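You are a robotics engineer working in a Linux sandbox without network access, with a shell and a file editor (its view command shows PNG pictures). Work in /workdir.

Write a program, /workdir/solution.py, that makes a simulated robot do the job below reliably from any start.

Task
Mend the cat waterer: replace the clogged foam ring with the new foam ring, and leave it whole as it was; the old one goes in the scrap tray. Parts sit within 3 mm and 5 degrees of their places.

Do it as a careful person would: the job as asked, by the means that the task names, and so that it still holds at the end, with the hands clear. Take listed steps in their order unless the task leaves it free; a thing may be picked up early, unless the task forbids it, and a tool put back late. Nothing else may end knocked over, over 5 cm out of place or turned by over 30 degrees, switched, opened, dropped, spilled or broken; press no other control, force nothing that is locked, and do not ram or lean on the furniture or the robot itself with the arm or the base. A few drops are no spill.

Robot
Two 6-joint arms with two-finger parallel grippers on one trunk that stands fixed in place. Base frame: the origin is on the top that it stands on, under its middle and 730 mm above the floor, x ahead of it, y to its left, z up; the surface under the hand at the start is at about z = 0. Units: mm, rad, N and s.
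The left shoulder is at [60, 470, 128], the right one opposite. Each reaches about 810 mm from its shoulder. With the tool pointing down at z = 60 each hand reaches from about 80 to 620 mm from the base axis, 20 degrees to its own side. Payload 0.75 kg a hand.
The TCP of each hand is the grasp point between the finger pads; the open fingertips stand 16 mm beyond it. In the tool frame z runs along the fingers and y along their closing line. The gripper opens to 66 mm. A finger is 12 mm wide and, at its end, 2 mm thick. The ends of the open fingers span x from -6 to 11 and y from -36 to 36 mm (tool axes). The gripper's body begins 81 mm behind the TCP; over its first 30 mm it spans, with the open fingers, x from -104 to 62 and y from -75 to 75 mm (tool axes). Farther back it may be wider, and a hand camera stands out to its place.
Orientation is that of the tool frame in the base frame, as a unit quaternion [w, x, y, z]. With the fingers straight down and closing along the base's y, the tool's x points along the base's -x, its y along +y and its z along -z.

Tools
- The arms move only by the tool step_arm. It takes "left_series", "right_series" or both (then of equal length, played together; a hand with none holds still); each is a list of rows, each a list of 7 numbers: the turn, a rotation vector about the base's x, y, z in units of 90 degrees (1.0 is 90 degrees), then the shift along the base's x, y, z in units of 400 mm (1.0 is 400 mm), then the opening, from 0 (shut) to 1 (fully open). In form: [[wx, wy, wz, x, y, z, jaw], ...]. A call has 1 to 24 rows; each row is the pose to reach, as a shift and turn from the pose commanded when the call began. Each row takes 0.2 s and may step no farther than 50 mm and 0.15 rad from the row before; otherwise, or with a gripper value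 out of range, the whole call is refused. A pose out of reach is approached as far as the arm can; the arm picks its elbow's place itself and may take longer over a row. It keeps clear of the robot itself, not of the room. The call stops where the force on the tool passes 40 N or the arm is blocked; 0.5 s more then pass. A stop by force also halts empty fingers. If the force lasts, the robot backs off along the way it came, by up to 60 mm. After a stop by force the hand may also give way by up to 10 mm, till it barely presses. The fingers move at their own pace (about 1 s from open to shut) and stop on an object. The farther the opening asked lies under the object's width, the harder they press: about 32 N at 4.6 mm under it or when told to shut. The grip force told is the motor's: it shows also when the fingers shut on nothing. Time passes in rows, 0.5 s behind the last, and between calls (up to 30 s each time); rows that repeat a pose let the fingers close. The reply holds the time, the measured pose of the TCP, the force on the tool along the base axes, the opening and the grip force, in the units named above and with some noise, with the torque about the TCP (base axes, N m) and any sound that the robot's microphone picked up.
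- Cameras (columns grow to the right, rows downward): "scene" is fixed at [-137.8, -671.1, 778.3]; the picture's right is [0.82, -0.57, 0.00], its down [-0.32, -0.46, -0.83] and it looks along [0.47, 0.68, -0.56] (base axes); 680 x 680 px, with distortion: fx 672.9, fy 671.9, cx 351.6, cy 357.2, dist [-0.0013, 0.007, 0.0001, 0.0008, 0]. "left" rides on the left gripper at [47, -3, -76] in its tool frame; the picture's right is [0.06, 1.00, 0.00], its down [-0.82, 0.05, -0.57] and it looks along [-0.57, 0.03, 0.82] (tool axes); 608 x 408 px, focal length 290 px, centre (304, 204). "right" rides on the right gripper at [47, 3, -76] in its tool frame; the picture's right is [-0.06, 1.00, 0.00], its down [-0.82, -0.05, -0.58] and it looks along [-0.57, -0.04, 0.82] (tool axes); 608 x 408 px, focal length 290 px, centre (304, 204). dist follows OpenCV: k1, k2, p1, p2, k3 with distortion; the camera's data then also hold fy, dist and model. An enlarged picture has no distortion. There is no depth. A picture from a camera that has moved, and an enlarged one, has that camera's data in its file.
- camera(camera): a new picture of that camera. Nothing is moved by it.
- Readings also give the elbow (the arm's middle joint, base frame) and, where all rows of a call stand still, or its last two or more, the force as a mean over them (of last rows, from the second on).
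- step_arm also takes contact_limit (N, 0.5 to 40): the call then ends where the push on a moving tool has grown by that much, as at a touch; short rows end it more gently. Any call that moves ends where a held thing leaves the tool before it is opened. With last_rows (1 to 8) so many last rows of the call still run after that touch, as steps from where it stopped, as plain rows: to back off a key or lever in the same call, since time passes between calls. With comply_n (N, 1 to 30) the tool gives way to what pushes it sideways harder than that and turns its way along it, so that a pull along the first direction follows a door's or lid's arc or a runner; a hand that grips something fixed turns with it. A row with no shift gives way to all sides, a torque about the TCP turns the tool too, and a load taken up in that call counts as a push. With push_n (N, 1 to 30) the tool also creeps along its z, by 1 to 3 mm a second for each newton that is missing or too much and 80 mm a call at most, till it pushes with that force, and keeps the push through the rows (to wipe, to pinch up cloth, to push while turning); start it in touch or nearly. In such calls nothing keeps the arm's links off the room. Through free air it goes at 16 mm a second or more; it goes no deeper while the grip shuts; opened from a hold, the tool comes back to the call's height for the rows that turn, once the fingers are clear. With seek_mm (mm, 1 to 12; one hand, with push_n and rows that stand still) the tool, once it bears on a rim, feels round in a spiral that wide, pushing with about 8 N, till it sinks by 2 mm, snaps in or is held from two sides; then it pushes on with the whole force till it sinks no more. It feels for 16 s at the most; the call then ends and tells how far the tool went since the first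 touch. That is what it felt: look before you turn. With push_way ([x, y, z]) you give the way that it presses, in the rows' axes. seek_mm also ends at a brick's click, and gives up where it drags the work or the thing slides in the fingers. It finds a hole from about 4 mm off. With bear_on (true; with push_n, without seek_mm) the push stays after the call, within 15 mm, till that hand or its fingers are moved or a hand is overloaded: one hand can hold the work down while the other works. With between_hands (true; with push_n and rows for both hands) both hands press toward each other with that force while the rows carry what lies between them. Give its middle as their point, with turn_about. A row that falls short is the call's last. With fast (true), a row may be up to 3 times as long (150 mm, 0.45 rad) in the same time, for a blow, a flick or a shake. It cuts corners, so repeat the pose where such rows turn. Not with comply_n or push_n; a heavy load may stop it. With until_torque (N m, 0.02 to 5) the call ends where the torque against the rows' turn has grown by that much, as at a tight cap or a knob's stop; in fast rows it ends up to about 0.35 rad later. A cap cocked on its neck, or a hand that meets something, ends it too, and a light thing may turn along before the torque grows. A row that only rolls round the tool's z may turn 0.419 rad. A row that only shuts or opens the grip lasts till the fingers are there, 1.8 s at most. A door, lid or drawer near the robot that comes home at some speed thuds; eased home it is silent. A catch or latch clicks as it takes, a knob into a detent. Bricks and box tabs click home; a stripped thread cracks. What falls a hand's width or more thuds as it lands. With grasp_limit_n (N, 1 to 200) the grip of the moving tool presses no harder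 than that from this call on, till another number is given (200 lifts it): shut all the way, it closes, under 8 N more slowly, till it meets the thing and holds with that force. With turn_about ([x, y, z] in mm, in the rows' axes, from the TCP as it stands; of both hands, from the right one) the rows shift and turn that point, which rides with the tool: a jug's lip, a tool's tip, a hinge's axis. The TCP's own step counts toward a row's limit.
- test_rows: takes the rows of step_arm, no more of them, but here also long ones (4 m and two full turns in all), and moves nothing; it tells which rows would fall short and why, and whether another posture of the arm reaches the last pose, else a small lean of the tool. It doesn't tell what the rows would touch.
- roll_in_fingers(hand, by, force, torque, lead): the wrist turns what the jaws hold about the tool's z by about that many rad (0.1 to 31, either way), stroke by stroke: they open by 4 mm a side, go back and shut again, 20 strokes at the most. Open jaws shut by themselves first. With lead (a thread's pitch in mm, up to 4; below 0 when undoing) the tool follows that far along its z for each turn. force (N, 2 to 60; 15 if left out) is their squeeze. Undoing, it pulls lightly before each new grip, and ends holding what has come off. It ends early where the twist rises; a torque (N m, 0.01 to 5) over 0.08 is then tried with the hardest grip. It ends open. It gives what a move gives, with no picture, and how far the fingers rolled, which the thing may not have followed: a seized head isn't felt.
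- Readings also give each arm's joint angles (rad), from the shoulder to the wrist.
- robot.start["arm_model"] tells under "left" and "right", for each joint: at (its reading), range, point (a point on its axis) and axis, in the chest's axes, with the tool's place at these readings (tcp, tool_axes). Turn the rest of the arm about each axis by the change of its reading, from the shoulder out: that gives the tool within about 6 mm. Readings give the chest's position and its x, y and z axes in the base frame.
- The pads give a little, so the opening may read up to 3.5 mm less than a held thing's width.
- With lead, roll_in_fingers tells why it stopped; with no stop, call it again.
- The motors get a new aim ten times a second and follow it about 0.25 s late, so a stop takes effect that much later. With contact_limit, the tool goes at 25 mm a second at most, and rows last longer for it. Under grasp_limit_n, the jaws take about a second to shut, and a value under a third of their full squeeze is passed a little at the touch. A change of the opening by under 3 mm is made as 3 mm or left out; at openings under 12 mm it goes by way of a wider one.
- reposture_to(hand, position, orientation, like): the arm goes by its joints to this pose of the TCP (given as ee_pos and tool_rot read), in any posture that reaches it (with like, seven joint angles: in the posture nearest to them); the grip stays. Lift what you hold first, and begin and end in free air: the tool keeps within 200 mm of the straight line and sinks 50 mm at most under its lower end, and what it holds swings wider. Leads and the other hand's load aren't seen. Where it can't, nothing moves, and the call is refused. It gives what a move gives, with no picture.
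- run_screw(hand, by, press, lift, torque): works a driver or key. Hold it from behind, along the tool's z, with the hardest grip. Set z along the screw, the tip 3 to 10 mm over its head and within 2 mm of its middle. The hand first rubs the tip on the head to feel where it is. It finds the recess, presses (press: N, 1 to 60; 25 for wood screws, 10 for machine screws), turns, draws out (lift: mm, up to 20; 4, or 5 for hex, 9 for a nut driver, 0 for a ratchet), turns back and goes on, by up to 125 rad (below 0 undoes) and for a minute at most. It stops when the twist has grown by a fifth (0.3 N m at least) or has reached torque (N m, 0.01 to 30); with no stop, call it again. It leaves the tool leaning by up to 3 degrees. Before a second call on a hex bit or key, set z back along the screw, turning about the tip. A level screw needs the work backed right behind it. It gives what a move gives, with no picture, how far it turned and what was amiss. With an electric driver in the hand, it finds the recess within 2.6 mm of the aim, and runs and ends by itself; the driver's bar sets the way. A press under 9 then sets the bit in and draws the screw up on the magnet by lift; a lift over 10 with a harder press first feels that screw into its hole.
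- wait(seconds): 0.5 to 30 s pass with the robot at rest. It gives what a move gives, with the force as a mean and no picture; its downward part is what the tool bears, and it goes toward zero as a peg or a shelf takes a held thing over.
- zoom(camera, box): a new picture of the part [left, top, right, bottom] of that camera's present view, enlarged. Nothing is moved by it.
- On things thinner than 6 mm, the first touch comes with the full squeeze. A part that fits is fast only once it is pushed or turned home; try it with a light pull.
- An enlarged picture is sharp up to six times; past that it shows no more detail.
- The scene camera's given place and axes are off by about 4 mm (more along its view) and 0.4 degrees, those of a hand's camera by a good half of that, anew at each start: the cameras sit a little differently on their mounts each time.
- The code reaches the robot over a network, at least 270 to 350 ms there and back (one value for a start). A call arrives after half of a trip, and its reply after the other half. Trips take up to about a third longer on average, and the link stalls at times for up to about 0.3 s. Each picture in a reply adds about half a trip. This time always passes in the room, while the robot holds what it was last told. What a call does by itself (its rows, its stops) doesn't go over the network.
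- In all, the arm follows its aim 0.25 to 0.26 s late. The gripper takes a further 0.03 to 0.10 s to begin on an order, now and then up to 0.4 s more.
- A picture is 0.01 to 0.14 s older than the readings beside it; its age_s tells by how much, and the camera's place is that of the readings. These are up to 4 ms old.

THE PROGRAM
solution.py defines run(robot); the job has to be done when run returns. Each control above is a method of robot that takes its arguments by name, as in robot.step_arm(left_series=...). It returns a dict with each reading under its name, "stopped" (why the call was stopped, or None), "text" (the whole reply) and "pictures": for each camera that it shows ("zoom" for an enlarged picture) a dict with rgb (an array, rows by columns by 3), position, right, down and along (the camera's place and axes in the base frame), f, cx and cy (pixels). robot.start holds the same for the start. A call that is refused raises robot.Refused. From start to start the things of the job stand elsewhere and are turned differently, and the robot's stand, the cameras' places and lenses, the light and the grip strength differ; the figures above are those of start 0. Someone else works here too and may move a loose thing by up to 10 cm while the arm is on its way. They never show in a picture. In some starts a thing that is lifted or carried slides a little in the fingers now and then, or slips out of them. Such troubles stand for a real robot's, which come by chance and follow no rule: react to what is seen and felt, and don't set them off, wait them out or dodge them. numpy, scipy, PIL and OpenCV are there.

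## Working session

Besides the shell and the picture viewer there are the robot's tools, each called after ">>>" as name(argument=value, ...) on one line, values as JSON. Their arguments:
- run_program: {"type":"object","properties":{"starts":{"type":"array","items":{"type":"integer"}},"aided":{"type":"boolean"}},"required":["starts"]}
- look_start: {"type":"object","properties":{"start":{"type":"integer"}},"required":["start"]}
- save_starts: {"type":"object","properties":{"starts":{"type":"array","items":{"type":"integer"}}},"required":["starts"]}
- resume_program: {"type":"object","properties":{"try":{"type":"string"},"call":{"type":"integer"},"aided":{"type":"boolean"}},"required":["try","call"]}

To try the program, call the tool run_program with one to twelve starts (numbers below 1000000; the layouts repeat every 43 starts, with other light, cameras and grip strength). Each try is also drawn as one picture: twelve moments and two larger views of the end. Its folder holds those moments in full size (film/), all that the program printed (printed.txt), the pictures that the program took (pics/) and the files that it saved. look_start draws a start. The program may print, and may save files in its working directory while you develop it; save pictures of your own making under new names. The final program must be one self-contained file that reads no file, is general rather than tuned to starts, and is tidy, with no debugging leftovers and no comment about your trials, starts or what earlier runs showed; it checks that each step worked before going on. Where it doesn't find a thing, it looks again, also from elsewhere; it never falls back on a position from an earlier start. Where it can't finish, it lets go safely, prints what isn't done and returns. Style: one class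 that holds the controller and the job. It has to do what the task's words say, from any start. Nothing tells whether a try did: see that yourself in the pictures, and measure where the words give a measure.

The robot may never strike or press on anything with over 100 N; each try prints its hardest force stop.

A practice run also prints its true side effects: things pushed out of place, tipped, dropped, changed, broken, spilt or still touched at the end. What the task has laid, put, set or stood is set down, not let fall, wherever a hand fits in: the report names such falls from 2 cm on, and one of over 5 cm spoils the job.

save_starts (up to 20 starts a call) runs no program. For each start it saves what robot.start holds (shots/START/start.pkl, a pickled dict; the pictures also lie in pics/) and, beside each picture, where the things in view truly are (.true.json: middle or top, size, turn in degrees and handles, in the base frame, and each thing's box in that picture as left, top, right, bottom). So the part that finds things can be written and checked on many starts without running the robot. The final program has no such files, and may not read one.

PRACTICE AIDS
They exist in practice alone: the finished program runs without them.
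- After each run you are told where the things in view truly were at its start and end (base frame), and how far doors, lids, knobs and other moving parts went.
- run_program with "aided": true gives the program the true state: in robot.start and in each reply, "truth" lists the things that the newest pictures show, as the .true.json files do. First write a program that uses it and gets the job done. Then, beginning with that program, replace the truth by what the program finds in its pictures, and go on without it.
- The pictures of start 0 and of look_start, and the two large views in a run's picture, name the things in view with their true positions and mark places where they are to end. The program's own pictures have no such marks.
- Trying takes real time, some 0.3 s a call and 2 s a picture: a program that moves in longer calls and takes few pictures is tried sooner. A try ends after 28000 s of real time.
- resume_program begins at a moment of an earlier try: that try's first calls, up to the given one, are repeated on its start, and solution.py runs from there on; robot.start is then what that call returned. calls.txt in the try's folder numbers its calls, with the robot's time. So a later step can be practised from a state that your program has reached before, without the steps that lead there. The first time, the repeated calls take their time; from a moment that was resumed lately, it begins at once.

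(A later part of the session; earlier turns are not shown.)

View /workdir/o.png

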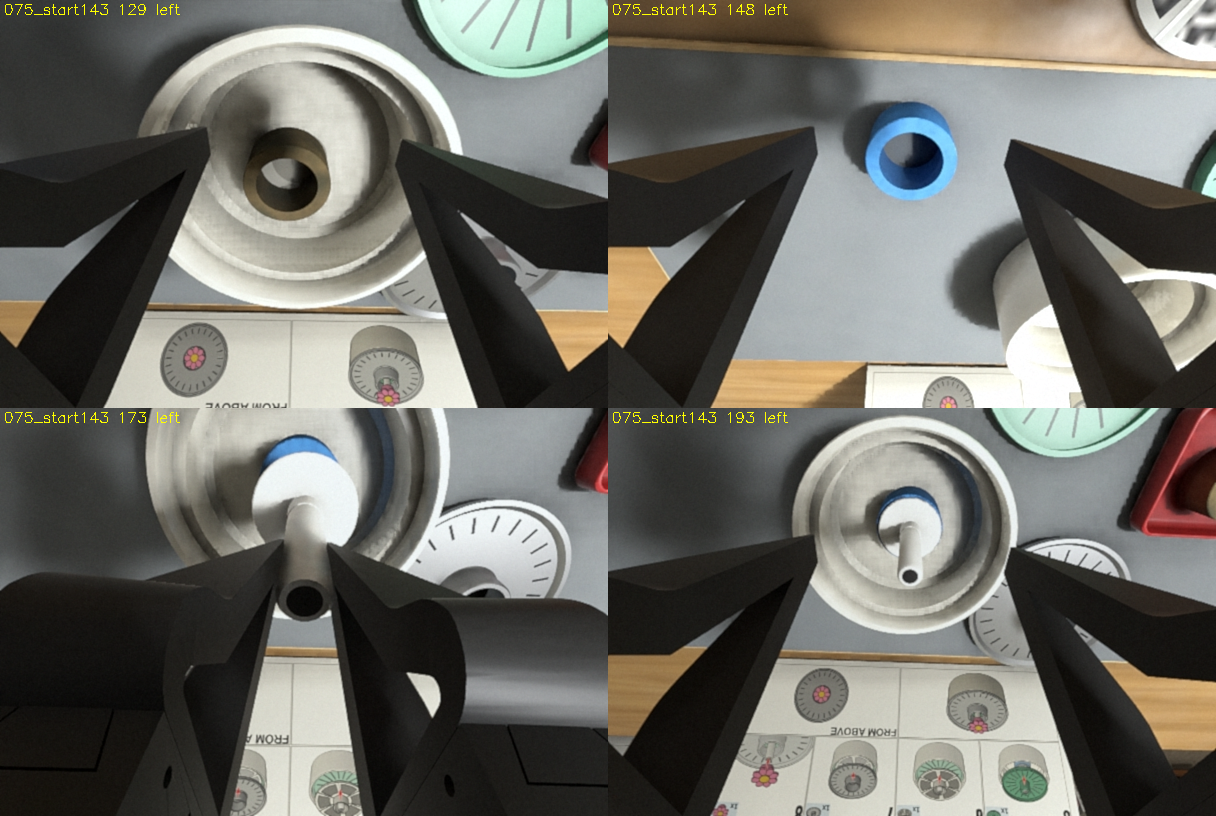

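```bash
cd /workdir && ls && wc -l src/*.py && cat src/e_job.py
```

```text
__pycache__
an.py
arm.py
b1.py
b2.py
b3.py
b4.py
b5.py
ba.py
ba2.py
ba3.py
ba4.py
bm.py
bs.py
build.sh
cache
cb.py
cb2.py
cb3.py
cb4.py
chk.py
cl96.npy
cm.py
cm2.py
cm3.py
cn.py
cn2.py
cn3.py
devlib.py
devlib2.py
dj.py
dr.py
dr2.py
e1.py
e10.py
e11.py
e12.py
e13.py
e2.py
e3.py
e4.py
e5.py
e6.py
e7.py
e8.py
e9.py
ed.py
ev.py
exp.py
explib.py
f1.py
f2.py
f3.py
fa1.py
fa2.py
fa3.py
fa4.py
fa5.py
fa6.py
fa7.py
final.py
final_070.py
fl1.py
fl2.py
fr.py
g1.py
g2.py
geo.py
hd.py
k1.py
lib.py
m.png
m1.py
mont.py
o.png
o1.py
o2.py
o3.py
pi.py
pics
pj.py
plans.txt
po.py
qs.py
rf.py
rg.py
rp.py
rt.py
runs
shots
sim0.py
sl.py
solution.py
src
src_026
src_027
src_029
src_030
src_031
src_034
src_035
src_041
src_042
src_045
src_051
src_053
src_055
src_059
src_065
src_069
src_070
src_074
st.sh
start0
summ.py
t60.py
t61.py
t67.py
t83.py
t96.py
t_anch.py
t_anch2.py
t_anch3.py
t_anch4.py
t_cam.py
t_disc.py
t_fall.py
t_mv.py
t_pump.py
t_pump2.py
t_pump3.py
t_scene.py
t_spot.py
t_tip.py
tail1.py
tail2.py
tail3.py
tr.sh
vis.py
vw.py
x1.py
   74 src/a_base.py
  141 src/b_parts.py
  277 src/c_vision.py
  126 src/d_arm.py
  799 src/e_job.py
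  165 src/z_dev.py
 1582 total
# ---------------------------------------------------------------- the controller and the job

BOARD = 9.0                                             # height of the project board's top
REACH = 525.0                                           # how far from its shoulder a hand works with the fingers down
UPRIGHT = 14 * DEG                                      # a part that leans more has fallen over
MOST_LEAN = 55 * DEG                                    # a low hand that leans more comes too near the bench
POST = 25.0                                             # radius of the robot's post, which stands at the origin
HOVER = 1.5                                             # a loose disc is let go this high: pressed down, it would shift
LIGHT, FIRM = 1, 200                                    # limits of the grip on foam and on the other parts, N
GOOD = 0.40                                             # a fit counts if the picture bears out this share of it
SURE = 0.55                                             # the same, for a part that is not where it should be
LEVEL = [9, 9, 3, 0.7 * DEG, 0.7 * DEG, 8 * DEG]        # how far off the pose of a standing thing may be
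ROUGHLY = [9, 9, 12, 2.8 * DEG, 2.8 * DEG, 8 * DEG]     # the same, seen from an arm that isn't calibrated
TIPPED = [9, 9, 12, 5 * DEG, 5 * DEG, 8 * DEG]          # that of a thing that rests on an edge
FALLEN = [9, 9, 9, 12 * DEG, 12 * DEG, 12 * DEG]        # that of a thing that has fallen over
NEARLY = [2, 2, 2, DEG, DEG, 2 * DEG]                   # that of a thing found in other views
IN_HAND = [6, 2, 5, 1.5 * DEG, 4 * DEG, 8 * DEG]        # and that of a thing between the fingers
FLOOR_X, FLOOR_Y = np.arange(0, 560, 5.0), np.arange(-200, 700, 5.0)


class WatererRepair:
    """Controls both arms and mends the waterer. A try at one step that has to be begun anew raises
    InterruptedError; what ends the job raises RuntimeError."""

    def __init__(self, robot):
        self.robot, self.sounds = robot, ""
        self.left, self.right = self.arms = [make_arm(name, robot.start) for name in ("left", "right")]
        self.read(robot.start)
        for arm in self.arms:
            arm.aim, arm.rest = arm.q, arm.pose
        self.parts = list(make_parts())
        self.basin, self.pump, self.old_ring, self.new_ring = self.parts[:4]
        self.riser, self.tray, self.carbon, self.lid, self.flower = self.parts[4:]
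        self.stack = [part for part in self.parts if part is not self.new_ring]
        self.push_fits, self.discs = [self.pump, self.riser, self.flower], [self.tray, self.carbon, self.lid]
        self.scrap = self.clutter = self.bearing = None
        self.retrying, self.failed_grips = False, []

    # ------------------------------------------------------------ moving

    def read(self, reply):
        self.sounds += "".join(told for told in reply.get("text", "").splitlines() if told.startswith("heard"))
        for arm in self.arms if "left_ee_pos" in reply else ():
            arm.q = solve(arm, told_pose(reply, arm.name), np.array(reply[arm.name + "_joint angles"])[JOINTS])
            arm.pose = forward(arm, arm.q + arm.skew)[0]
            arm.gap, arm.force = reply[arm.name + "_finger_gap"], np.array(reply[arm.name + "_force"])

    def send(self, arm, aims, **options):
        """Plays joint aims as rows of step_arm, and lets the arm come to rest. Tells why it was stopped, if it was."""
        queue = [arm.aim]
        for aim in aims + aims[-1:] * 2:
            step = between(forward(arm, queue[-1])[0], forward(arm, aim)[0])
            queue += list(np.linspace(queue[-1], aim, int(max(norm(step[:3]) / 45, norm(step[3:]) / 0.13)) + 2)[1:])
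        for first in range(0, len(queue) - 1, 24):
            chunk = queue[first:first + 25]
            poses = [forward(arm, aim)[0] for aim in chunk]
            steps = [between(poses[0], pose) for pose in poses[1:]]
            rows = [np.r_[step[3:] / (np.pi / 2), step[:3] / 400, arm.jaw].tolist() for step in steps]
            reply = self.robot.step_arm(**{arm.name + "_series": rows}, **options)
            self.read(reply)
            stopped, short = reply["stopped"], "out of reach" in reply["text"]
            arm.aim = arm.q if stopped or short else chunk[-1]
            for other in self.arms:
                if f"({other.name} hand)" in (stopped or ""):
                    other.aim = other.q
            if short:
                raise InterruptedError(f"The {arm.name} hand fell short of its aim")
            if stopped:
                break
        if arm.holds and "left the tool" in (stopped or ""):
            self.read(self.robot.wait(seconds=1.5))     # if it has, the fingers shut
        if arm.holds and arm.gap < arm.gripped - (14 if arm.holds.soft else 7):
            self.note_slip(arm)
        return stopped

    def note_slip(self, arm):
        """Takes it that what the hand held stands below it, in the waterer or on the bench."""
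        part, arm.holds = arm.holds, None
        part.pose = stood(part, arm.pose @ arm.held, BOARD)
        if norm(between(part.pose, self.basin.pose)[:2]) < 20:
            part.pose = self.basin.pose
            self.stack += [part] * (part not in self.stack)
        raise InterruptedError(f"The {part.name} slipped from the fingers")

    def move(self, arm, *goals, step=30, **options):
        """Leads the tool straight through these poses, step mm a row. Tells why it was stopped, if it was."""
        poses = [arm.pose]
        for goal in goals:
            start, way = poses[-1], between(poses[-1], goal)
            count = int(np.ceil(max(norm(way[:3]) / step, norm(way[3:]) / 0.09) - 1e-6))
            poses += [moved(start, way[:3] * i / count, way[3:] * i / count) for i in range(1, count + 1)]
        before, (aims, way) = arm.q, plan(arm, poses[1:] or poses)
        stopped = self.send(arm, aims, **options)
        if not stopped:
            anchor(arm, before, way)
        return stopped

    def travel(self, arm, goal, level=BOARD + 180, step=30):
        """Takes the tool to a pose: up to a safe level, across and down. A wide turn goes by the wrist's middle."""
        way, route = between(arm.pose, goal), []
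        if norm(way[:2]) > 20 or norm(way[3:]) > 30 * DEG:
            route = [within_reach(arm, at_height(pose, max(level, pose[2, 3]))) for pose in (arm.pose, goal)]
        if route and (norm(way[3:]) > 100 * DEG or abs(roll(arm, goal) - roll(arm, arm.pose)) > np.pi):
            middle = (route[0] + route[1])[:3, 3] / 2
            route.insert(1, hand_pose(middle, outward(arm, middle)))
        if self.move(arm, *route, goal, step=step):
            raise InterruptedError(f"The {arm.name} hand met something on its way")

    def rise(self, arm, level, pose=None):
        """Raises the tool to a level, over this pose or else over the one that it has."""
        pose = arm.pose if pose is None else pose
        self.move(arm, within_reach(arm, at_height(pose, max(level, pose[2, 3]))), step=10)

    def settle(self, arm, goal, within=1.0, **options):
        for _ in range(4):
            miss = between(arm.pose, goal)
            if norm(miss[:2]) < within and abs(miss[2]) < 3 * within and norm(miss[3:]) < within * DEG:
                return
            self.move(arm, goal, step=8, **options)

    def lower(self, arm, goal, beyond, limit=6, slack=2.0):
        """Lowers the tool to a pose, or a little beyond, till it touches. Gives the height left above the pose."""
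        for _ in range(4):
            before = arm.pose[2, 3]
            stopped = self.move(arm, moved(goal, (0, 0, -beyond)), step=3.5, contact_limit=limit)
            if arm.pose[2, 3] < goal[2, 3] + slack or stopped and arm.pose[2, 3] > before - 1:
                break
        return arm.pose[2, 3] - goal[2, 3]

    def load(self, arm, rest, force):
        """Bends the soft arm from the joint angles rest so that the tool pulls up, or presses down, with this force."""
        bend, band = forward(arm, rest)[1][2] * force / STIFFNESS, play(arm, rest)
        return self.send(arm, list(np.linspace(arm.aim, rest + bend + np.clip(3 * bend, -band, band), 5)[1:]))

    def bear(self, arm, force):
        """Shifts the aim till a tool that is held fast reads this downward push, and none to the side."""
        for _ in range(3):
            excess = arm.force - [0, 0, force]
            if norm(excess) > 4:
                self.send(arm, [arm.aim + 0.6 * (excess @ forward(arm, arm.q)[1][:3]) / STIFFNESS])

    def set_jaw(self, arm, gap, **options):
        arm.jaw = min(1.0, gap / 66)
        self.send(arm, [arm.aim], **options)

    # ------------------------------------------------------------ seeing

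    def picture(self, camera):
        reply = self.robot.camera(camera=camera)
        self.read(reply)
        return make_view(reply["pictures"][camera])

    def look(self, arm, masked=True):
        """A view from a hand's camera, in true base axes and with the fingers masked."""
        view = self.picture(arm.name)
        arm.q = solve(arm, view.pose @ inv(arm.camera), arm.q)      # the arm settles a little after its last reading
        arm.pose = forward(arm, arm.q + arm.skew)[0]
        view.pose = arm.pose @ frame(arm.mount) @ arm.camera
        for side in (-1, 1) if masked else ():
            hull = cv2.convexHull(project(view, placed(arm.pose, finger(side, arm.gap, 75))).round().astype(np.int32))
            cv2.fillConvexPoly(view.free, hull, 0)
            cv2.polylines(view.free, [hull], True, 0, 8)
        return view

    def align_camera(self, arm):
        """Works out from the fingertips in its picture where the camera sits on its mount."""
        view = self.look(arm, masked=False)
        seen, quality = locate(view, fingertips(arm.gap), arm.pose, 8, [4, 4, 9, 1e-4, 1e-4, 1e-4])
        if quality > GOOD:
            arm.mount = arm.mount + between(seen, arm.pose)[:3] @ arm.pose[:3, :3]
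        return quality > GOOD

    def beside(self, part, reach=np.inf):
        """The solids and poses of the other parts within reach of one."""
        return [(other.solids, other.pose) for other in self.parts if other is not part and other.pose is not None
                and norm(other.pose[:2, 3] - part.pose[:2, 3]) < reach]

    def note_waterer(self, pose):
        for part in self.stack:
            part.pose = pose

    def sight_waterer(self, view, reach):
        """Finds the waterer in a view, within reach of where it was, and notes its pose. Tells whether it was there."""
        core = [member for member in self.stack if member in (self.basin, self.pump, self.riser)]
        shape = joined(self.stack if len(core) > 1 else core)       # without the pump, a ring may stand anywhere
        whole, quality = locate(view, shape, frame(self.basin.pose[:3, 3]), reach, LEVEL)
        if self.riser not in self.stack:                            # a pump that was torn loose may be off its place
            core = [self.basin]
        spread = [2, 2, 0.3, 0.1 * DEG, 0.1 * DEG, 0.1 * DEG] if self.lid in self.stack else LEVEL
        others = [(member.solids, whole) for member in self.stack if member not in core]
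        pose, alone = refine([view], joined(core), whole, spread, others, (4, 3, 2, 1.5))
        found = quality > GOOD or alone > GOOD and len(core) == 1
        if found:
            self.note_waterer(whole)
            self.basin.pose = pose
        return found

    def sight(self, view, part, reach):
        """Finds a part in a view, within reach of where it was, and notes its pose. Tells whether it was there."""
        guesses, least = [part.pose], GOOD if reach < 50 or part in self.stack else SURE
        if part in self.stack and self.sight_waterer(view, reach):
            if part is self.basin:
                return True
            seat, reach = frame(part.pose[:3, 3]), 40 if self.stack == [self.basin, part] else 3
            guesses = [seat] + [guess for guess in guesses if guess[2, 3] > seat[2, 3] + 4]     # it may be caught above
        elif part in self.stack:        # what lies under it may be askew
            reach, least = 15, SURE
        fits = [locate_loose(view, part, guess, reach, LEVEL if tilt(guess) < UPRIGHT else FALLEN,
                             self.beside(part, 60)) for guess in guesses]
        pose, quality = max(fits, key=lambda fit: fit[1])
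        covered = part not in self.stack and shown(view, part, pose, self.beside(part)) < 0.4 * shown(view, part, pose)
        if quality <= least or covered:
            return False
        part.pose = pose
        return True

    def sight_fallen(self, arm, views, part):
        """Searches these views for a part that has fallen on the bench, or on or into the waterer, and takes a closer
        look where it seems to be. Tells whether it was there."""
        if part is self.basin or part in self.stack[:-1]:
            return False
        place, centre = placed(part.pose, np.array([0, 0, part.grip])), self.basin.pose[:3, 3]
        places = [(np.r_[place[:2], BOARD - 3], 225)]
        if norm((place - centre)[:2]) < 160:
            floors = (70,) if self.tray in self.stack and part is not self.tray else (6, 35, 65)
            places += [(centre + [0, 0, floor], 80) for floor in floors]
        before = part.pose, self.stack
        self.stack = [other for other in self.stack if other is not part]
        for pose in locate_fallen(views, part, places, [other for other in self.parts if other is not part]):
            part.pose = pose
            self.travel(arm, self.above(part, 70, 20, arm=arm))
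            if self.sight(self.look(arm), part, 15):
                return True
        part.pose, self.stack = before
        return False

    def clearance(self, pose, gap, but):
< truncated lines 387-629 >
...f.lower(arm, goal, 0, limit=8) > 3:
            raise InterruptedError(f"The fingers met something on their way round the {part.name}")
        self.settle(arm, goal, 1.3)
        self.set_jaw(arm, 0, grasp_limit_n=LIGHT if part.soft else FIRM)
        if not -6 < part.width - arm.gap < (0.6 * part.width if part.soft or tilt(part.pose) > UPRIGHT else 6):
            raise InterruptedError(f"The grip on the {part.name} failed")
        arm.holds, arm.held, arm.gripped = part, inv(arm.pose) @ part.pose, arm.gap
        return goal

    def unstack(self, part):
        """Notes that a part leaves the waterer, and how it is to be turned there."""
        self.stack.remove(part)
        part.heading = heading(part.pose) - askew(part)

    def seat_of(self, part):
        return self.basin.pose @ frame(turn=(0, 0, (part.heading or 0) - heading(self.basin.pose)))

    def grasp(self, arm, part):
        """Grips a part that has just been found, and lifts it clear."""
        fast = part in self.stack and part in self.push_fits
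        if fast:
            self.hold_down()
        try:
            goal = self.close_on(arm, part)
        except InterruptedError:
            self.failed_grips.append(self.grip_on(arm, part))
            raise
        if fast:
            self.pull_loose(part)
        if part in self.stack:
            self.unstack(part)
            if self.riser in self.stack and tilt(part.pose) > 4 * DEG:      # a cocked disc would drag the tube along
                goal = at_height(self.seat_of(part) @ inv(arm.held), arm.pose[2, 3] + 5)
                self.move(arm, goal, step=2, contact_limit=10)
        self.rise(arm, self.clear_level(arm), moved(goal, (0, 0, 25)))
        self.let_up()

    def stand_up(self, arm, part):
        """Takes a part that has fallen over and sets it down as nearly upright as the wrist can turn it."""
        self.grasp(arm, part)
        lean, height = np.arctan2(-arm.pose[2, 0], -arm.pose[2, 2]), inv(arm.held)[2, 3] - part.foot
        lean = min(lean + tilt(part.pose), MOST_LEAN + (20 * DEG if height > 45 else 0))
        place = np.r_[self.free_spot(part, [self.left, arm])[:2, 3], BOARD]
        yaws = outward(arm, place) + np.radians([30, -30, 60, -60, 90, -90])
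        hands = [resting(part, hand_pose(place, yaw, lean) @ arm.held, place) @ inv(arm.held) for yaw in yaws]
        self.set_down(arm, self.roomiest(arm, hands, part) @ arm.held)

    def nearest(self, part, margin=0.0):
        """The left arm if it reaches a part with the fingers down and this margin, else the nearer one."""
        grip = part.pose @ frame((0, 0, part.grip))
        limit = max(REACH + 15, distance(self.right, grip))
        return self.left if distance(self.left, grip) + margin <= limit else self.right

    def take(self, part):
        """Finds a part, stands it up or brings it nearer if need be, and lifts it with the left hand."""
        for _ in range(6):
            arm = self.nearest(part)
            arm.jaw = 1.0
            self.make_way_for(arm)
            self.find(arm, part)
            if arm is not self.nearest(part, -10 if arm is self.left else 10):      # the two cameras differ a little
                continue
            if tilt(part.pose) > UPRIGHT:
                print(f"The {part.name} has fallen over.")
                self.stand_up(arm, part)
                continue
            self.grasp(arm, part)
            if arm is self.left and distance(arm, part.pose) <= REACH + 15:
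                return
            self.put_aside(arm)
        raise InterruptedError(f"The {part.name} does not stand within reach")

    def gauge(self, arm):
        """Measures how the part sits between the fingers."""
        shape = squashed(arm.holds, arm.gap, arm.held[1, :3]) if arm.holds.soft else arm.holds
        pose, quality = locate_loose(self.look(arm), shape, arm.pose @ arm.held, 8, IN_HAND)
        if quality > GOOD:
            arm.held = inv(arm.pose) @ pose
        return quality > GOOD

    def release(self, arm):
        """Opens the fingers and draws them straight up, clear of the part."""
        part, arm.holds = arm.holds, None
        part.pose = arm.pose @ arm.held
        self.set_jaw(arm, part.opening)
        self.rise(arm, self.above(part, 55)[2, 3])
        arm.jaw = 1.0

    def set_down(self, arm, spot):
        """Lowers the part in the hand to this pose till it touches, lets go, and looks where it has come to rest."""
        part, unseen = arm.holds, self.unseen(arm)
        self.travel(arm, moved(spot @ inv(arm.held), (0, 0, 30 + unseen)), self.clear_level(arm), step=25)
        self.gauge(arm)
        goal = spot @ inv(arm.held)
        self.move(arm, moved(goal, (0, 0, 9 + unseen)), step=5)
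        left = self.lower(arm, goal, 7 if part.soft else 18, slack=4)      # a foam ring's touch is too soft to feel
        if unseen and left > unseen - 16:
            self.note_pump()
        elif left > 12:
            self.clutter[np.abs(FLOOR_X - goal[0, 3]).argmin(), np.abs(FLOOR_Y - goal[1, 3]).argmin()] += 500
            raise InterruptedError(f"Something lies under the {part.name}")
        self.release(arm)
        if tilt(part.pose) > UPRIGHT:
            part.pose = stood(part, part.pose, lowest(part, part.pose))
        if tilt(spot) > DEG or not self.sight(self.look(arm), part, 15):
            self.find(arm, part)

    def stand_at(self, arm, spot):
        """Stands the part in the hand on a spot, turned as it is or as leaves the hand room."""
        turns = heading(arm.pose @ arm.held) + np.radians([0, 30, -30, 60, -60])
        hands = [spot @ frame(turn=(0, 0, turn)) @ inv(arm.held) for turn in turns]
        self.set_down(arm, self.roomiest(arm, hands, arm.holds) @ arm.held)

    def put_aside(self, arm):
        spot = self.free_spot(arm.holds, [self.left, arm])
        if tilt(arm.pose @ arm.held) < 2 * UPRIGHT:
            return self.stand_at(arm, spot)
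        self.set_down(arm, resting(arm.holds, arm.pose @ arm.held, np.r_[spot[:2, 3], BOARD]))

    def push_home(self, most):
        """Presses down harder and harder, till a snap is heard, the fingers slide or the push reaches most."""
        arm, rest, start = self.left, self.left.q, self.left.pose[2, 3]
        for force in range(5, 51, 5):
            if "snap" in self.sounds or arm.pose[2, 3] < start - 8 or arm.force[2] > most:
                break
            if self.load(arm, rest, -force):
                break
        self.bear(arm, 0)

    def press(self, part):
        """Presses a part onto its seat with the fingertips on its top, and looks where it then lies."""
        arm = self.left
        top = frame((0, 0, part.top))
        off = between(self.basin.pose @ top, part.pose @ top)[:3] * [1, 1, 0]
        goal = moved(self.basin.pose @ top @ hand_pose((PAD, 0, 16)), off)
        arm.jaw = 0.0 if part in self.push_fits else (part.width - 10) / 66
        self.travel(arm, moved(goal, (0, 0, 35)))
        self.settle(arm, moved(goal, (0, 0, 25)), 1.5)
        self.lower(arm, goal, 4)
        if part in self.push_fits:
            self.push_home(31)
        self.move(arm, moved(goal, (0, 0, 40)), step=10)
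        arm.jaw = 1.0
        self.find(arm, part)

    def offset(self, part):
        """The way from the place of a part's middle in the waterer to where that was last seen."""
        middle = frame((0, 0, (part.foot + part.top) / 2))
        return between(self.basin.pose @ middle, part.pose @ middle)[:3]

    def sits(self, part, within=2.6):
        """Whether a part was last seen level on its seat, and this near to the waterer's axis."""
        off = self.offset(part)
        return norm(off[:2]) < within and off[2] < 2.6 and tilt(inv(self.basin.pose) @ part.pose) < 3 * DEG

    def leave_in(self, part):
        """Lets go of a part in the waterer, and looks where it lies."""
        self.stack.append(part)
        self.release(self.left)
        self.find(self.left, part)

    def centre(self, disc):
        """Lifts a loose disc that is shifted or turned just off its seat, and sets it down anew."""
        arm, aim = self.left, np.array([0, 0, HOVER])
        for _ in range(3):
            if not self.sits(disc, 5) or self.sits(disc, 1.7) and abs(askew(disc)) < 3 * DEG:
                return
            aim[:2] -= self.offset(disc)[:2] / 3
            self.close_on(arm, disc)
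            self.unstack(disc)
            self.move(arm, moved(arm.pose, (0, 0, 3)), step=2, contact_limit=10)
            self.gauge(arm)
            self.settle(arm, moved(self.seat_of(disc), aim) @ inv(arm.held), 0.6, contact_limit=10)
            self.leave_in(disc)

    def insert(self, seat):
        """Lowers the part in the hand onto its seat. Tells whether it got there without catching."""
        arm, part = self.left, self.left.holds
        entry = (122 if self.riser in self.stack else 51) + 7 - part.foot
        self.travel(arm, moved(seat @ inv(arm.held), (0, 0, entry + 8)), self.clear_level(arm), step=25)
        self.gauge(arm)
        goal = seat @ inv(arm.held)
        self.settle(arm, moved(goal, (0, 0, entry)), 0.7)
        self.sounds = ""
        if part in self.push_fits or part.soft:
            guided = self.pump in self.stack or self.riser in self.stack
            return self.lower(arm, goal, 6, slack=4) < 8 and (guided or norm(between(arm.pose, goal)[:2]) < 2.5)
        if self.lower(arm, moved(goal, (0, 0, 2.5)), 0) > 2.5:
            return False
        self.settle(arm, moved(goal, (0, 0, HOVER)), 0.6, contact_limit=10)
        return True

    def put_in(self, part):
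        """Puts the part in the hand in its place in the waterer, and checks that it sits there."""
        seat = self.seat_of(part)
        if part in (self.carbon, self.lid):
            seat = moved(seat, between(seat, self.stack[-1].pose)[:3] * [0.3, 0.3, 0])
        if part is self.riser and self.pump not in self.stack:      # the pump has to pass through the ring
            seat = moved(seat, between(seat, self.new_ring.pose)[:3] * [1, 1, 0])
        if not any(self.insert(moved(seat, (x, y, 0))) for x, y in ((0, 0), (0, 0), (-1, 0.7), (0, -1.2), (1, 0.7))):
            raise InterruptedError(f"The {part.name} catches above its place")
        if part in self.push_fits:
            self.push_home(25)
        self.leave_in(part)
        for pressed in False, True:
            if part in self.discs:
                self.centre(part)
            if self.sits(part) and (part not in self.push_fits or "snap" in self.sounds):
                return
            if not pressed:
                self.press(part)
        raise InterruptedError(f"The {part.name} is not in its place")

    # ------------------------------------------------------------ the job

    def take_off(self, part):
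        if self.left.holds is None:
            self.take(part)
        self.put_aside(self.left)

    def is_scrapped(self):
        return self.old_ring not in self.stack and norm(between(self.old_ring.pose, self.scrap)[:2]) < 30

    def scrap_old_ring(self):
        if self.left.holds:
            self.put_aside(self.left)
        self.find_scrap_tray()
        self.take(self.old_ring)
        self.stand_at(self.left, at_height(self.scrap, BOARD + 4 - self.old_ring.foot))
        self.find_scrap_tray()
        if not self.is_scrapped():
            raise InterruptedError("The clogged foam ring is not in the scrap tray")

    def put_on(self, part):
        for arm in self.arms:
            if arm.holds:
                self.put_aside(arm)
        if norm(between(part.pose, self.basin.pose)[:2]) < self.basin.room:
            self.take_off(part)
        if part in (self.pump, self.new_ring) or self.retrying:
            self.make_way_for(self.left)
            self.find(self.left, self.stack[-1])
        self.take(part)
        self.put_in(part)
        if abs(askew(part)) > 4.5 * DEG and not self.retrying:
            raise InterruptedError(f"The {part.name} has turned on its seat")

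    def seat_pump(self):
        """The pull on the riser tube can tear the pump loose too, with a third pop. It is then fitted anew."""
        if self.pump in self.stack and self.sounds.count("pop") < 3:
            self.find(self.left, self.pump)
            if self.sits(self.pump):
                return
        if self.pump in self.parts:
            self.put_on(self.pump)

    def withdraw(self):
        """Opens the empty hands and raises both, so that a step can begin anew."""
        for arm in self.arms:
            if arm is self.right and self.bearing is not None:
                self.let_up()
            elif arm.holds:
                self.rise(arm, self.clear_level(arm))
            else:
                self.set_jaw(arm, arm.gap + 20)
                self.rise(arm, BOARD + 180)
                arm.jaw = 1.0

    def attempt(self, step, *parts):
        self.failed_grips = []
        for count in range(6):
            self.retrying = count > 0
            try:
                if self.retrying:
                    self.withdraw()
                return step(*parts)
            except (InterruptedError, self.robot.Refused) as trouble:
                print(f"{trouble}.")
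        raise RuntimeError("a step failed again and again")

    def go_to_rest(self):
        for arm in self.arms:
            if arm.holds:
                self.put_aside(arm)
            self.travel(arm, arm.rest)

    def give_up(self):
        """Lets go of what the hands hold, on a free spot or else right below them, and raises them."""
        for arm in self.arms:
            with contextlib.suppress(RuntimeError, InterruptedError, self.robot.Refused):
                self.withdraw()
                if arm.holds:
                    self.put_aside(arm)
            with contextlib.suppress(InterruptedError, self.robot.Refused):
                if arm.holds:
                    self.lower(arm, at_height(arm.pose, BOARD), 0)
                    self.release(arm)
        with contextlib.suppress(RuntimeError):
            self.attempt(self.go_to_rest)

    def mend(self):
        above_ring = self.parts[4:]
        steps = [("find the things", self.survey)]
        steps += [(f"take off the {part.name}", self.take_off, part) for part in reversed(above_ring)]
        steps += [("put the clogged foam ring in the scrap tray", self.scrap_old_ring)]
        steps += [("see that the pump sits", self.seat_pump)]
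        steps += [(f"put on the {part.name}", self.put_on, part) for part in [self.new_ring] + above_ring]
        steps += [("take the hands clear", self.go_to_rest)]
        try:
            while steps:
                self.attempt(*steps[0][1:])
                steps.pop(0)
            print("The waterer is mended.")
        except RuntimeError as reason:
            print(f"Stopped, since {reason}. Not done:", "; ".join(step[0] for step in steps) + ".")
            self.give_up()


def run(robot):
    WatererRepair(robot).mend()
```

```bash
cd /workdir && cat src/d_arm.py
```

```text
# ---------------------------------------------------------------- the arms' model

JOINTS = [0, 1, 3, 4, 5, 6]
PLAY = np.array([2.0, 8.0, 5.0, 2.2, 3.5, 3.5]) * 1e-3      # half the dead band that friction gives each joint, rad
PLAY_GROWTH = np.array([0, 25, 0, 0, 0, 0]) * 1e-6          # and what it gains for each mm of the hand's lever
STILL = np.array([0.6, 1.2, 1.2, 1.5, 1.2, 2.5]) * 1e-3     # smaller joint moves are left out
STIFFNESS = np.array([180, 180, 300, 75, 75, 30]) * 1e3     # N mm / rad
HAND = 200.0                                                # from the wrist to the TCP
FOLD, STRETCH = 190.0, 592.0                                # from the shoulder to the wrist, at least and at most
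MOST_ROLL = 160 * DEG                                       # a wrist that is rolled farther comes too near its end


def told_pose(reply, name):
    w, x, y, z = reply[name + "_tool_rot"]
    return frame(reply[name + "_ee_pos"], Rotation.from_quat([x, y, z, w]).as_rotvec())


def make_arm(name, start):
    """An arm's geometry and state. Its joints read q, truly stand at q + skew, and are commanded to aim.
    Its camera is told to be at one pose on the tool, and truly lies off that by mount."""
    model, chest = start["arm_model"][name], np.array(start["chest position"])
    axes = np.array(model["axis"])[JOINTS]
    return SimpleNamespace(
        name=name, zero=np.array(model["at"])[JOINTS], axes=axes / norm(axes, axis=1, keepdims=True),
        points=np.array(model["point"])[JOINTS] + chest, tool=frame_of_axes(model["tcp"] + chest, model["tool_axes"]),
        camera=inv(told_pose(start, name)) @ make_view(start["pictures"][name]).pose, mount=np.zeros(3),
        skew=np.zeros(6), jaw=1.0, holds=None)


def outward(arm, pos):
    """The direction from the arm's shoulder to a place."""
    return np.arctan2(pos[1] - arm.points[0, 1], pos[0] - arm.points[0, 0])


def roll(arm, pose):
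    """How far the wrist is rolled from its middle at this pose of the tool."""
    return wrapped(heading(pose @ hand_pose((0, 0, 0))) - outward(arm, pose[:3, 3]))


def distance(arm, pose):
    return norm(pose[:2, 3] - arm.points[0, :2])


def to_wrist(arm, pose):
    """The way from the shoulder to the wrist at this pose of the tool."""
    return placed(pose, np.array([0, 0, -HAND])) - arm.points[1]


def attains(arm, pose):
    """Whether the arm gets to this pose of the tool, and some way above it."""
    return abs(roll(arm, pose)) < MOST_ROLL + 3 * DEG and FOLD < norm(to_wrist(arm, pose) + [0, 0, 45]) < STRETCH


def within_reach(arm, pose):
    """A tool pose, shifted level toward or away from the shoulder till the arm reaches it with a bent elbow."""
    wrist = to_wrist(arm, pose)
    out = norm(wrist[:2])
    return moved(pose, wrist * [1, 1, 0] * (np.clip(out, FOLD, np.sqrt(STRETCH ** 2 - wrist[2] ** 2)) / out - 1))


def forward(arm, q):
    """The tool's pose and the Jacobian at the joint angles q."""
    chain, axes, points = np.eye(4), [], []
    for axis, point, angle in zip(arm.axes, arm.points, q - arm.zero):
        axes.append(chain[:3, :3] @ axis)
        points.append(placed(chain, point))
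        chain = frame(points[-1], axes[-1] * angle) @ frame(-points[-1]) @ chain
    pose = chain @ arm.tool
    return pose, np.c_[np.cross(axes, pose[:3, 3] - points), axes].T


def solve(arm, pose, q):
    """Joint angles near q that put the tool at this pose, or as near as they get."""
    weight = np.array([1, 1, 1, 200, 200, 200.0])
    for _ in range(30):
        now, jacobian = forward(arm, q)
        miss, jacobian = weight * between(now, pose), weight[:, None] * jacobian
        if np.abs(miss).max() < 0.01:
            break
        step = np.linalg.solve(jacobian.T @ jacobian + 25 * np.eye(6), jacobian.T @ miss)
        q = q + step / max(1, np.abs(step).max() / 0.3)
    return q


def play(arm, q):
    return PLAY + PLAY_GROWTH * np.abs(forward(arm, q)[1][2])


def plan(arm, poses):
    """Joint aims that lead the tool through these poses in spite of the friction, and each joint's last way."""
    q, held, lag, way, aims = arm.q, arm.q, arm.aim - arm.q, np.zeros(6), []
    for pose in poses:
        q = solve(arm, pose, q + arm.skew) - arm.skew
        if q[2] < min(0.35, arm.q[2] - 0.02):       # a straight elbow can't be steered
            raise InterruptedError(f"The {arm.name} arm does not reach that far")
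        moves, band = np.abs(q - held) > STILL, play(arm, q)
        way = np.where(moves, np.sign(q - held), way)
        held = np.where(moves | (way * (q - held) > 0), q, held)
        lag = np.where(way != 0, way * band, np.clip(lag, -band / 2, band / 2))
        aims.append(held + lag)
    return aims, way


def anchor(arm, before, way):
    """Corrects the aim on record after a move: a joint that was sent on trails its aim by the play, or by less if
    it has not moved. The rows count from the aim, so what is amiss in it then stays out of later moves."""
    travel, expected = np.abs(arm.q - before), arm.q + way * play(arm, arm.q)
    slid = (travel > 0.0015) | (travel.max() > 0.12)
    arm.aim = np.where((way != 0) & (slid | (way * (arm.aim - expected) > 0)), expected, arm.aim)


def fit_skew(arm, sights, place, doubt):
    """The joints' offsets and the waterer's pose that agree best with these sights of it, each one a pair of
    joint angles and its pose in the tool frame. It stands upright, within doubt (mm) of this place."""
    def misses(x):
        out = [x[:6] / 0.04, x[6:] / doubt]
        for q, seen in sights:
            pose = forward(arm, q + x[:6])[0] @ seen
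            noise = (norm(seen[:3, 3]) / 200) ** 2
            miss = np.r_[(placed(pose, [0, 0, 70.0]) - [0, 0, 70] - place - x[6:]) / 0.8, pose[:2, 2] / 0.002] / noise
            out.append(miss / (1 + miss @ miss / 50) ** 0.25)
        return np.concatenate(out)
    x = least_squares(misses, np.r_[arm.skew, 0, 0, 0], x_scale=[0.01] * 6 + [3] * 3).x
    return x[:6], place + x[6:]
```

```bash
cd /workdir && sed -n 205,460p src/e_job.py
```

```text
            guesses = [seat] + [guess for guess in guesses if guess[2, 3] > seat[2, 3] + 4]     # it may be caught above
        elif part in self.stack:        # what lies under it may be askew
            reach, least = 15, SURE
        fits = [locate_loose(view, part, guess, reach, LEVEL if tilt(guess) < UPRIGHT else FALLEN,
                             self.beside(part, 60)) for guess in guesses]
        pose, quality = max(fits, key=lambda fit: fit[1])
        covered = part not in self.stack and shown(view, part, pose, self.beside(part)) < 0.4 * shown(view, part, pose)
        if quality <= least or covered:
            return False
        part.pose = pose
        return True

    def sight_fallen(self, arm, views, part):
        """Searches these views for a part that has fallen on the bench, or on or into the waterer, and takes a closer
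        look where it seems to be. Tells whether it was there."""
        if part is self.basin or part in self.stack[:-1]:
            return False
        place, centre = placed(part.pose, np.array([0, 0, part.grip])), self.basin.pose[:3, 3]
        places = [(np.r_[place[:2], BOARD - 3], 225)]
        if norm((place - centre)[:2]) < 160:
            floors = (70,) if self.tray in self.stack and part is not self.tray else (6, 35, 65)
            places += [(centre + [0, 0, floor], 80) for floor in floors]
        before = part.pose, self.stack
        self.stack = [other for other in self.stack if other is not part]
        for pose in locate_fallen(views, part, places, [other for other in self.parts if other is not part]):
            part.pose = pose
            self.travel(arm, self.above(part, 70, 20, arm=arm))
            if self.sight(self.look(arm), part, 15):
                return True
        part.pose, self.stack = before
        return False

    def clearance(self, pose, gap, but):
        """How near the hand at this pose comes to the scrap tray and to all parts but one."""
        points, least = placed(pose, hand_points(gap)), np.inf
        for solids, place in self.beside(but) + [([(0, 75, 0, 5)], self.scrap)] * (self.scrap is not None):
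            x, y, z = placed(inv(place), points).T
            for r0, r1, z0, z1 in solids:
                least = min(least, np.max([r0 - np.hypot(x, y), np.hypot(x, y) - r1, z - z1, z0 - 20 - z], 0).min())
        return least

    def roomiest(self, arm, poses, part):
        """Of these poses of the hand at a part, the first that has room enough and has not failed, or else the best."""
        def merit(pose):
            to_post = norm(placed(pose, hand_points(66))[:, :2], axis=1).min() - POST
            room = round(min(12, to_post, self.clearance(pose, part.opening, part)))
            failures = sum(norm(between(pose, grip) / [9, 9, 9, 0.2, 0.2, 0.2]) < 1 for grip in self.failed_grips)
            return attains(arm, pose), room - 15 * failures
        return max(poses, key=merit)

    def above(self, part, rise, back=0.0, aside=0.0, arm=None):
        """A pose of the tool over the grip on a part, from which its camera sees the part. It looks along x, or from
        the side of its shoulder where the robot's post is in the way."""
        arm, grip = arm or self.left, placed(part.pose, np.array([0, 0, part.grip]))
        ahead = outward(arm, grip) if grip[0] - back < 80 and abs(grip[1]) < 160 else 0.0
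        pos = placed(frame(grip, (0, 0, ahead)), np.array([-back, aside, rise]))
        yaw = ahead + np.arctan2(-aside, back)
        if part in self.stack:
            pos[2] = max(pos[2], part.pose[2, 3] + self.stack[-1].top + 25)
        while part not in self.stack and self.clearance(hand_pose(pos, yaw), 66, part) < 10:
            pos[2] += 10
        return within_reach(arm, hand_pose(pos, yaw))

    def find(self, arm, part):
        """Looks for a part where it was, then from other places and at any slant, then all over the bench."""
        for lost in False, True:
            if lost and part in self.stack:
                self.note_waterer(self.discover(joined(self.stack), 0, 0.3))
            elif lost:
                part.pose = self.discover(part, part.foot, GOOD)
            views = []
            for rise, back, aside in (90, 40, 0), (170, 70, 0), (150, 70, 80), (150, 70, -80), (190, 170, 0):
                self.travel(arm, self.above(part, rise, back, aside, arm))
                views.append(self.look(arm))
                if self.sight(views[-1], part, 15) or self.sight(views[-1], part, 135):
                    return
            if self.sight_fallen(arm, views, part):
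                return
        raise RuntimeError(f"the {part.name} was not found")

    def discover_scrap_tray(self, views=()):
        for view in itertools.chain(views, self.overviews()):
            pose = locate_scrap_tray(view)
            if pose is not None:
                return pose
        raise RuntimeError("the scrap tray was not found")

    def find_scrap_tray(self):
        """Looks down on the scrap tray where it was, then from other places, then all over the bench."""
        for back, aside in (60, 0), (170, 0), (130, 120), (130, -120):
            self.travel(self.left, within_reach(self.left, hand_pose(self.scrap[:3, 3] + [-back, aside, 250])))
            pose = locate_scrap_tray(self.look(self.left))
            if pose is not None:
                break
        self.scrap = self.discover_scrap_tray() if pose is None else pose

    def calibrate(self, arm, stations, doubt):
        """Looks at the waterer from these poses relative to it, and works out the offsets of the arm's joints.
        Gives the views, in the corrected axes."""
        views, sights, place, aligned = [], [], np.r_[self.basin.pose[:2, 3], BOARD], False
        for station in stations:
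            self.travel(arm, moved(station, self.basin.pose[:3, 3]))
            aligned = aligned or self.align_camera(arm)
            view = self.look(arm)
            views.append((view, arm.q))
            guess = frame(self.basin.pose[:3, 3])
            pose, quality = locate(view, joined(self.stack), guess, 45 if sights else 135, ROUGHLY)
            if quality > GOOD and aligned:
                if not sights and norm(pose[:2, 3] - place[:2]) > 45:       # it has been moved
                    place, doubt = np.r_[pose[:2, 3], BOARD], 30
                sights.append((arm.q, inv(arm.pose) @ pose))
                arm.skew, found = fit_skew(arm, sights, place, [doubt, doubt, 0.5])
                arm.pose = forward(arm, arm.q + arm.skew)[0]
                if arm is self.left:
                    self.note_waterer(frame(found))
        if len(sights) < 2:
            raise InterruptedError(f"The {arm.name} hand's camera did not see the waterer well")
        for view, q in views:
            view.pose = forward(arm, q + arm.skew)[0] @ frame(arm.mount) @ arm.camera
        return [view for view, _ in views]

    def overviews(self):
        """Views of the whole bench: from the scene camera, with the arms out of its way, then from the left hand."""
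        for arm in self.arms:
            if norm(between(arm.pose, arm.rest)[:3]) > 40:
                self.travel(arm, arm.rest)
        yield self.picture("scene")
        for x, y in (250, 250), (220, 100), (250, 450), (110, 200), (380, 330):
            self.travel(self.left, hand_pose((x, y, 330)))
            yield self.look(self.left)

    def discover(self, shape, foot, least):
        """Searches the whole bench for a standing thing."""
        for view in self.overviews():
            spread = LEVEL if view.f > 400 else ROUGHLY
            pose, quality = locate(view, shape, frame((280, 130, BOARD - foot)), 400, spread)
            if quality > least:
                return pose
        raise RuntimeError(f"the {shape.name} was not found")

    def survey(self):
        """Finds the things, calibrates both arms on the waterer and maps where the bench is bare."""
        self.note_waterer(frame(self.discover(joined(self.stack), 0, 0.25)[:3, 3]))
        self.new_ring.pose = self.discover(self.new_ring, self.new_ring.foot, GOOD)
        views = self.calibrate(self.left, [hand_pose((-80, 20, 250)), hand_pose((-40, 210, 320)),
                                           hand_pose((-290, 50, 340)), hand_pose((-30, 0, 180))], 8)
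        self.scrap = self.discover_scrap_tray(views[1:])
        self.clutter = map_clutter(views, self.basin.pose)
        self.make_way_for(self.right)
        self.calibrate(self.right, [hand_pose((-70, -190, 230), 70 * DEG, 10 * DEG),
                                    hand_pose((-60, -130, 170), 65 * DEG, 30 * DEG)], 1)
        self.make_way_for(self.left)

    def make_way_for(self, arm):
        """Takes the other hand to where it waits."""
        if arm is self.left:
            other, goal = self.right, hand_pose((-50, -330, 230), 85 * DEG, 30 * DEG)
        else:
            other, goal = self.left, hand_pose((-80, 150, 300))
        other.jaw, goal = 1.0, moved(goal, self.basin.pose[:3, 3])
        if norm(between(other.pose, goal)[:3]) > 40:
            self.travel(other, goal)

    # ------------------------------------------------------------ handling

    def free_spot(self, part, arms):
        """A bare place for a part that these arms reach, leaving room for the bigger parts still to come off."""
        spots = grid(FLOOR_X, FLOOR_Y)
        taken = [(other.pose[:2, 3], other.room) for other in self.parts
                 if other is self.basin or other not in self.stack + [part] and other.pose is not None]
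        taken += [(self.scrap[:2, 3], 70), (np.zeros(2), 70)] + [(arm.points[0, :2], 110) for arm in self.arms]
        ranges = np.array([norm(spots - arm.points[0, :2], axis=1) for arm in arms])
        usable = (ranges.max(0) < REACH) & (ranges.min(0) > 200)
        later = [other for other in self.stack[1:] if other.room > part.room and self.old_ring in self.stack]
        for each in sorted(later, key=lambda other: -other.room) + [part]:
            room = np.min([norm(spots - place, axis=1) - size for place, size in taken], axis=0) - each.room
            disc = cv2.getStructuringElement(cv2.MORPH_ELLIPSE, (2 * int(each.room / 5) + 3,) * 2).astype(np.float32)
            rough = cv2.filter2D(self.clutter, -1, disc).ravel()
            cost = rough + 5 * np.maximum(0, 18 - room) + 0.2 * norm(spots - taken[0][0], axis=1)
            spot = spots[np.where(usable & (room > 0), cost, 1e6 - room + 1e6 * ~usable).argmin()]
            taken.append((spot, each.room))
        return frame((*spot, BOARD - part.foot))

    def grip_on(self, arm, part):
        """The tool's pose on a part: along its axis if it stands, leaning out if it stands far off, and across it
        if it has fallen over."""
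        beyond = distance(arm, part.pose) - REACH
        if tilt(part.pose) < UPRIGHT and beyond > 15:
            point, lean = placed(part.pose, np.array([0, 0, part.grip])), np.arcsin(min(0.6, beyond / HAND))
            grips = [hand_pose(point, outward(arm, point) + yaw * DEG, lean) for yaw in (0, 20, -20, 40, -40)]
        elif tilt(part.pose) < UPRIGHT:
            yaws = part.twist + np.radians([0] if part in self.stack else [0, -45, 45, -90, 90, -135, 135, -180])
            yaws = [yaw for yaw in yaws if abs(yaw + heading(part.pose)) < 115 * DEG]
            grips = [part.pose @ hand_pose((0, 0, part.grip), yaw) for yaw in yaws]
        else:
            heights = [min(part.grip, part.top - (14 if part.soft else 8))] + [90, 72, 56] * (part is self.riser)
            points = placed(part.pose, np.outer(heights, [0, 0, 1]))
            points[:, 2] = np.maximum(points[:, 2], lowest(part, part.pose) + 20)
            ahead = outward(arm, points[0])
            yaw = ahead + np.clip(wrapped(np.arctan2(part.pose[1, 2], part.pose[0, 2]) - ahead), -MOST_ROLL, MOST_ROLL)
            leans = np.clip(MOST_LEAN - tilt(part.pose), -35 * DEG, 0), 0
            grips = [hand_pose(point, yaw, lean) for lean in leans for point in points]
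        return self.roomiest(arm, [grip @ frame((-PAD, 0, 0)) for grip in grips], part)

    def hold_down(self):
        """Bears down on the waterer with the right hand's shut fingers: on the steel top, else on the basin's rim."""
        arm, centre = self.right, self.basin.pose[:3, 3]
        radius, height, back = (37, 73.5, 0) if self.lid in self.stack else (80, 69.5, 14)
        yaw = outward(arm, centre) + 25 * DEG       # a straight wrist would lock
        goal = frame(centre, (0, 0, yaw)) @ hand_pose((-radius, 0, height), 0, 66 * DEG)
        goal = goal @ frame((-PAD - 4.6 - 0.19 * back, 0, back - 16))
        self.set_jaw(arm, 0, grasp_limit_n=FIRM)
        self.move(arm, moved(goal, (-60 * np.cos(yaw), -60 * np.sin(yaw), 70)), moved(goal, (0, 0, 30)))
        self.settle(arm, moved(goal, (0, 0, 14)), 2)
        if abs(self.lower(arm, goal, 10, slack=5)) > 7:
            raise InterruptedError("The right hand did not come to rest on the waterer")
        self.bearing = arm.q
        self.bear_down()

    def bear_down(self):
        force = 28 if self.lid in self.stack else 24
        self.load(self.right, self.bearing, 10 - force)
        self.bear(self.right, force)

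    def let_up(self):
        if self.bearing is not None:
            rest, self.bearing = self.bearing, None
            self.load(self.right, rest, 0)
            self.move(self.right, moved(self.right.pose, (0, 0, 20)), step=5)
            self.make_way_for(self.left)

    def pull_loose(self, part):
        """Pulls harder and harder till the hand rises, and checks that the part has come along."""
        arm, rest, start = self.left, self.left.q, self.left.pose[2, 3]
        for force in range(6, 43, 6):
            self.load(arm, rest, force)
            if arm.pose[2, 3] > start + 14:
                break
            if self.right.force[2] < 12:        # a jolt has made the other hand give way
                self.bear_down()
        if arm.pose[2, 3] < start + 14 or not self.gauge(arm):
            self.bear(arm, 0)
            self.release(arm)
            raise InterruptedError(f"The {part.name} did not come loose")

    def unseen(self, arm):
        """How far the pump may hang below the part in the hand: the riser tube can draw it out, and hides it."""
        return self.riser.foot - self.pump.foot if arm.holds is self.riser else 0

    def note_pump(self):
        """From now on, takes the riser tube and the pump on it as one part."""
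        both = joined([self.pump, self.riser])
        vars(self.riser).update(edges=both.edges, solids=both.solids, walls=both.walls, foot=self.pump.foot)
        self.stack.remove(self.pump)
        self.parts.remove(self.pump)
```

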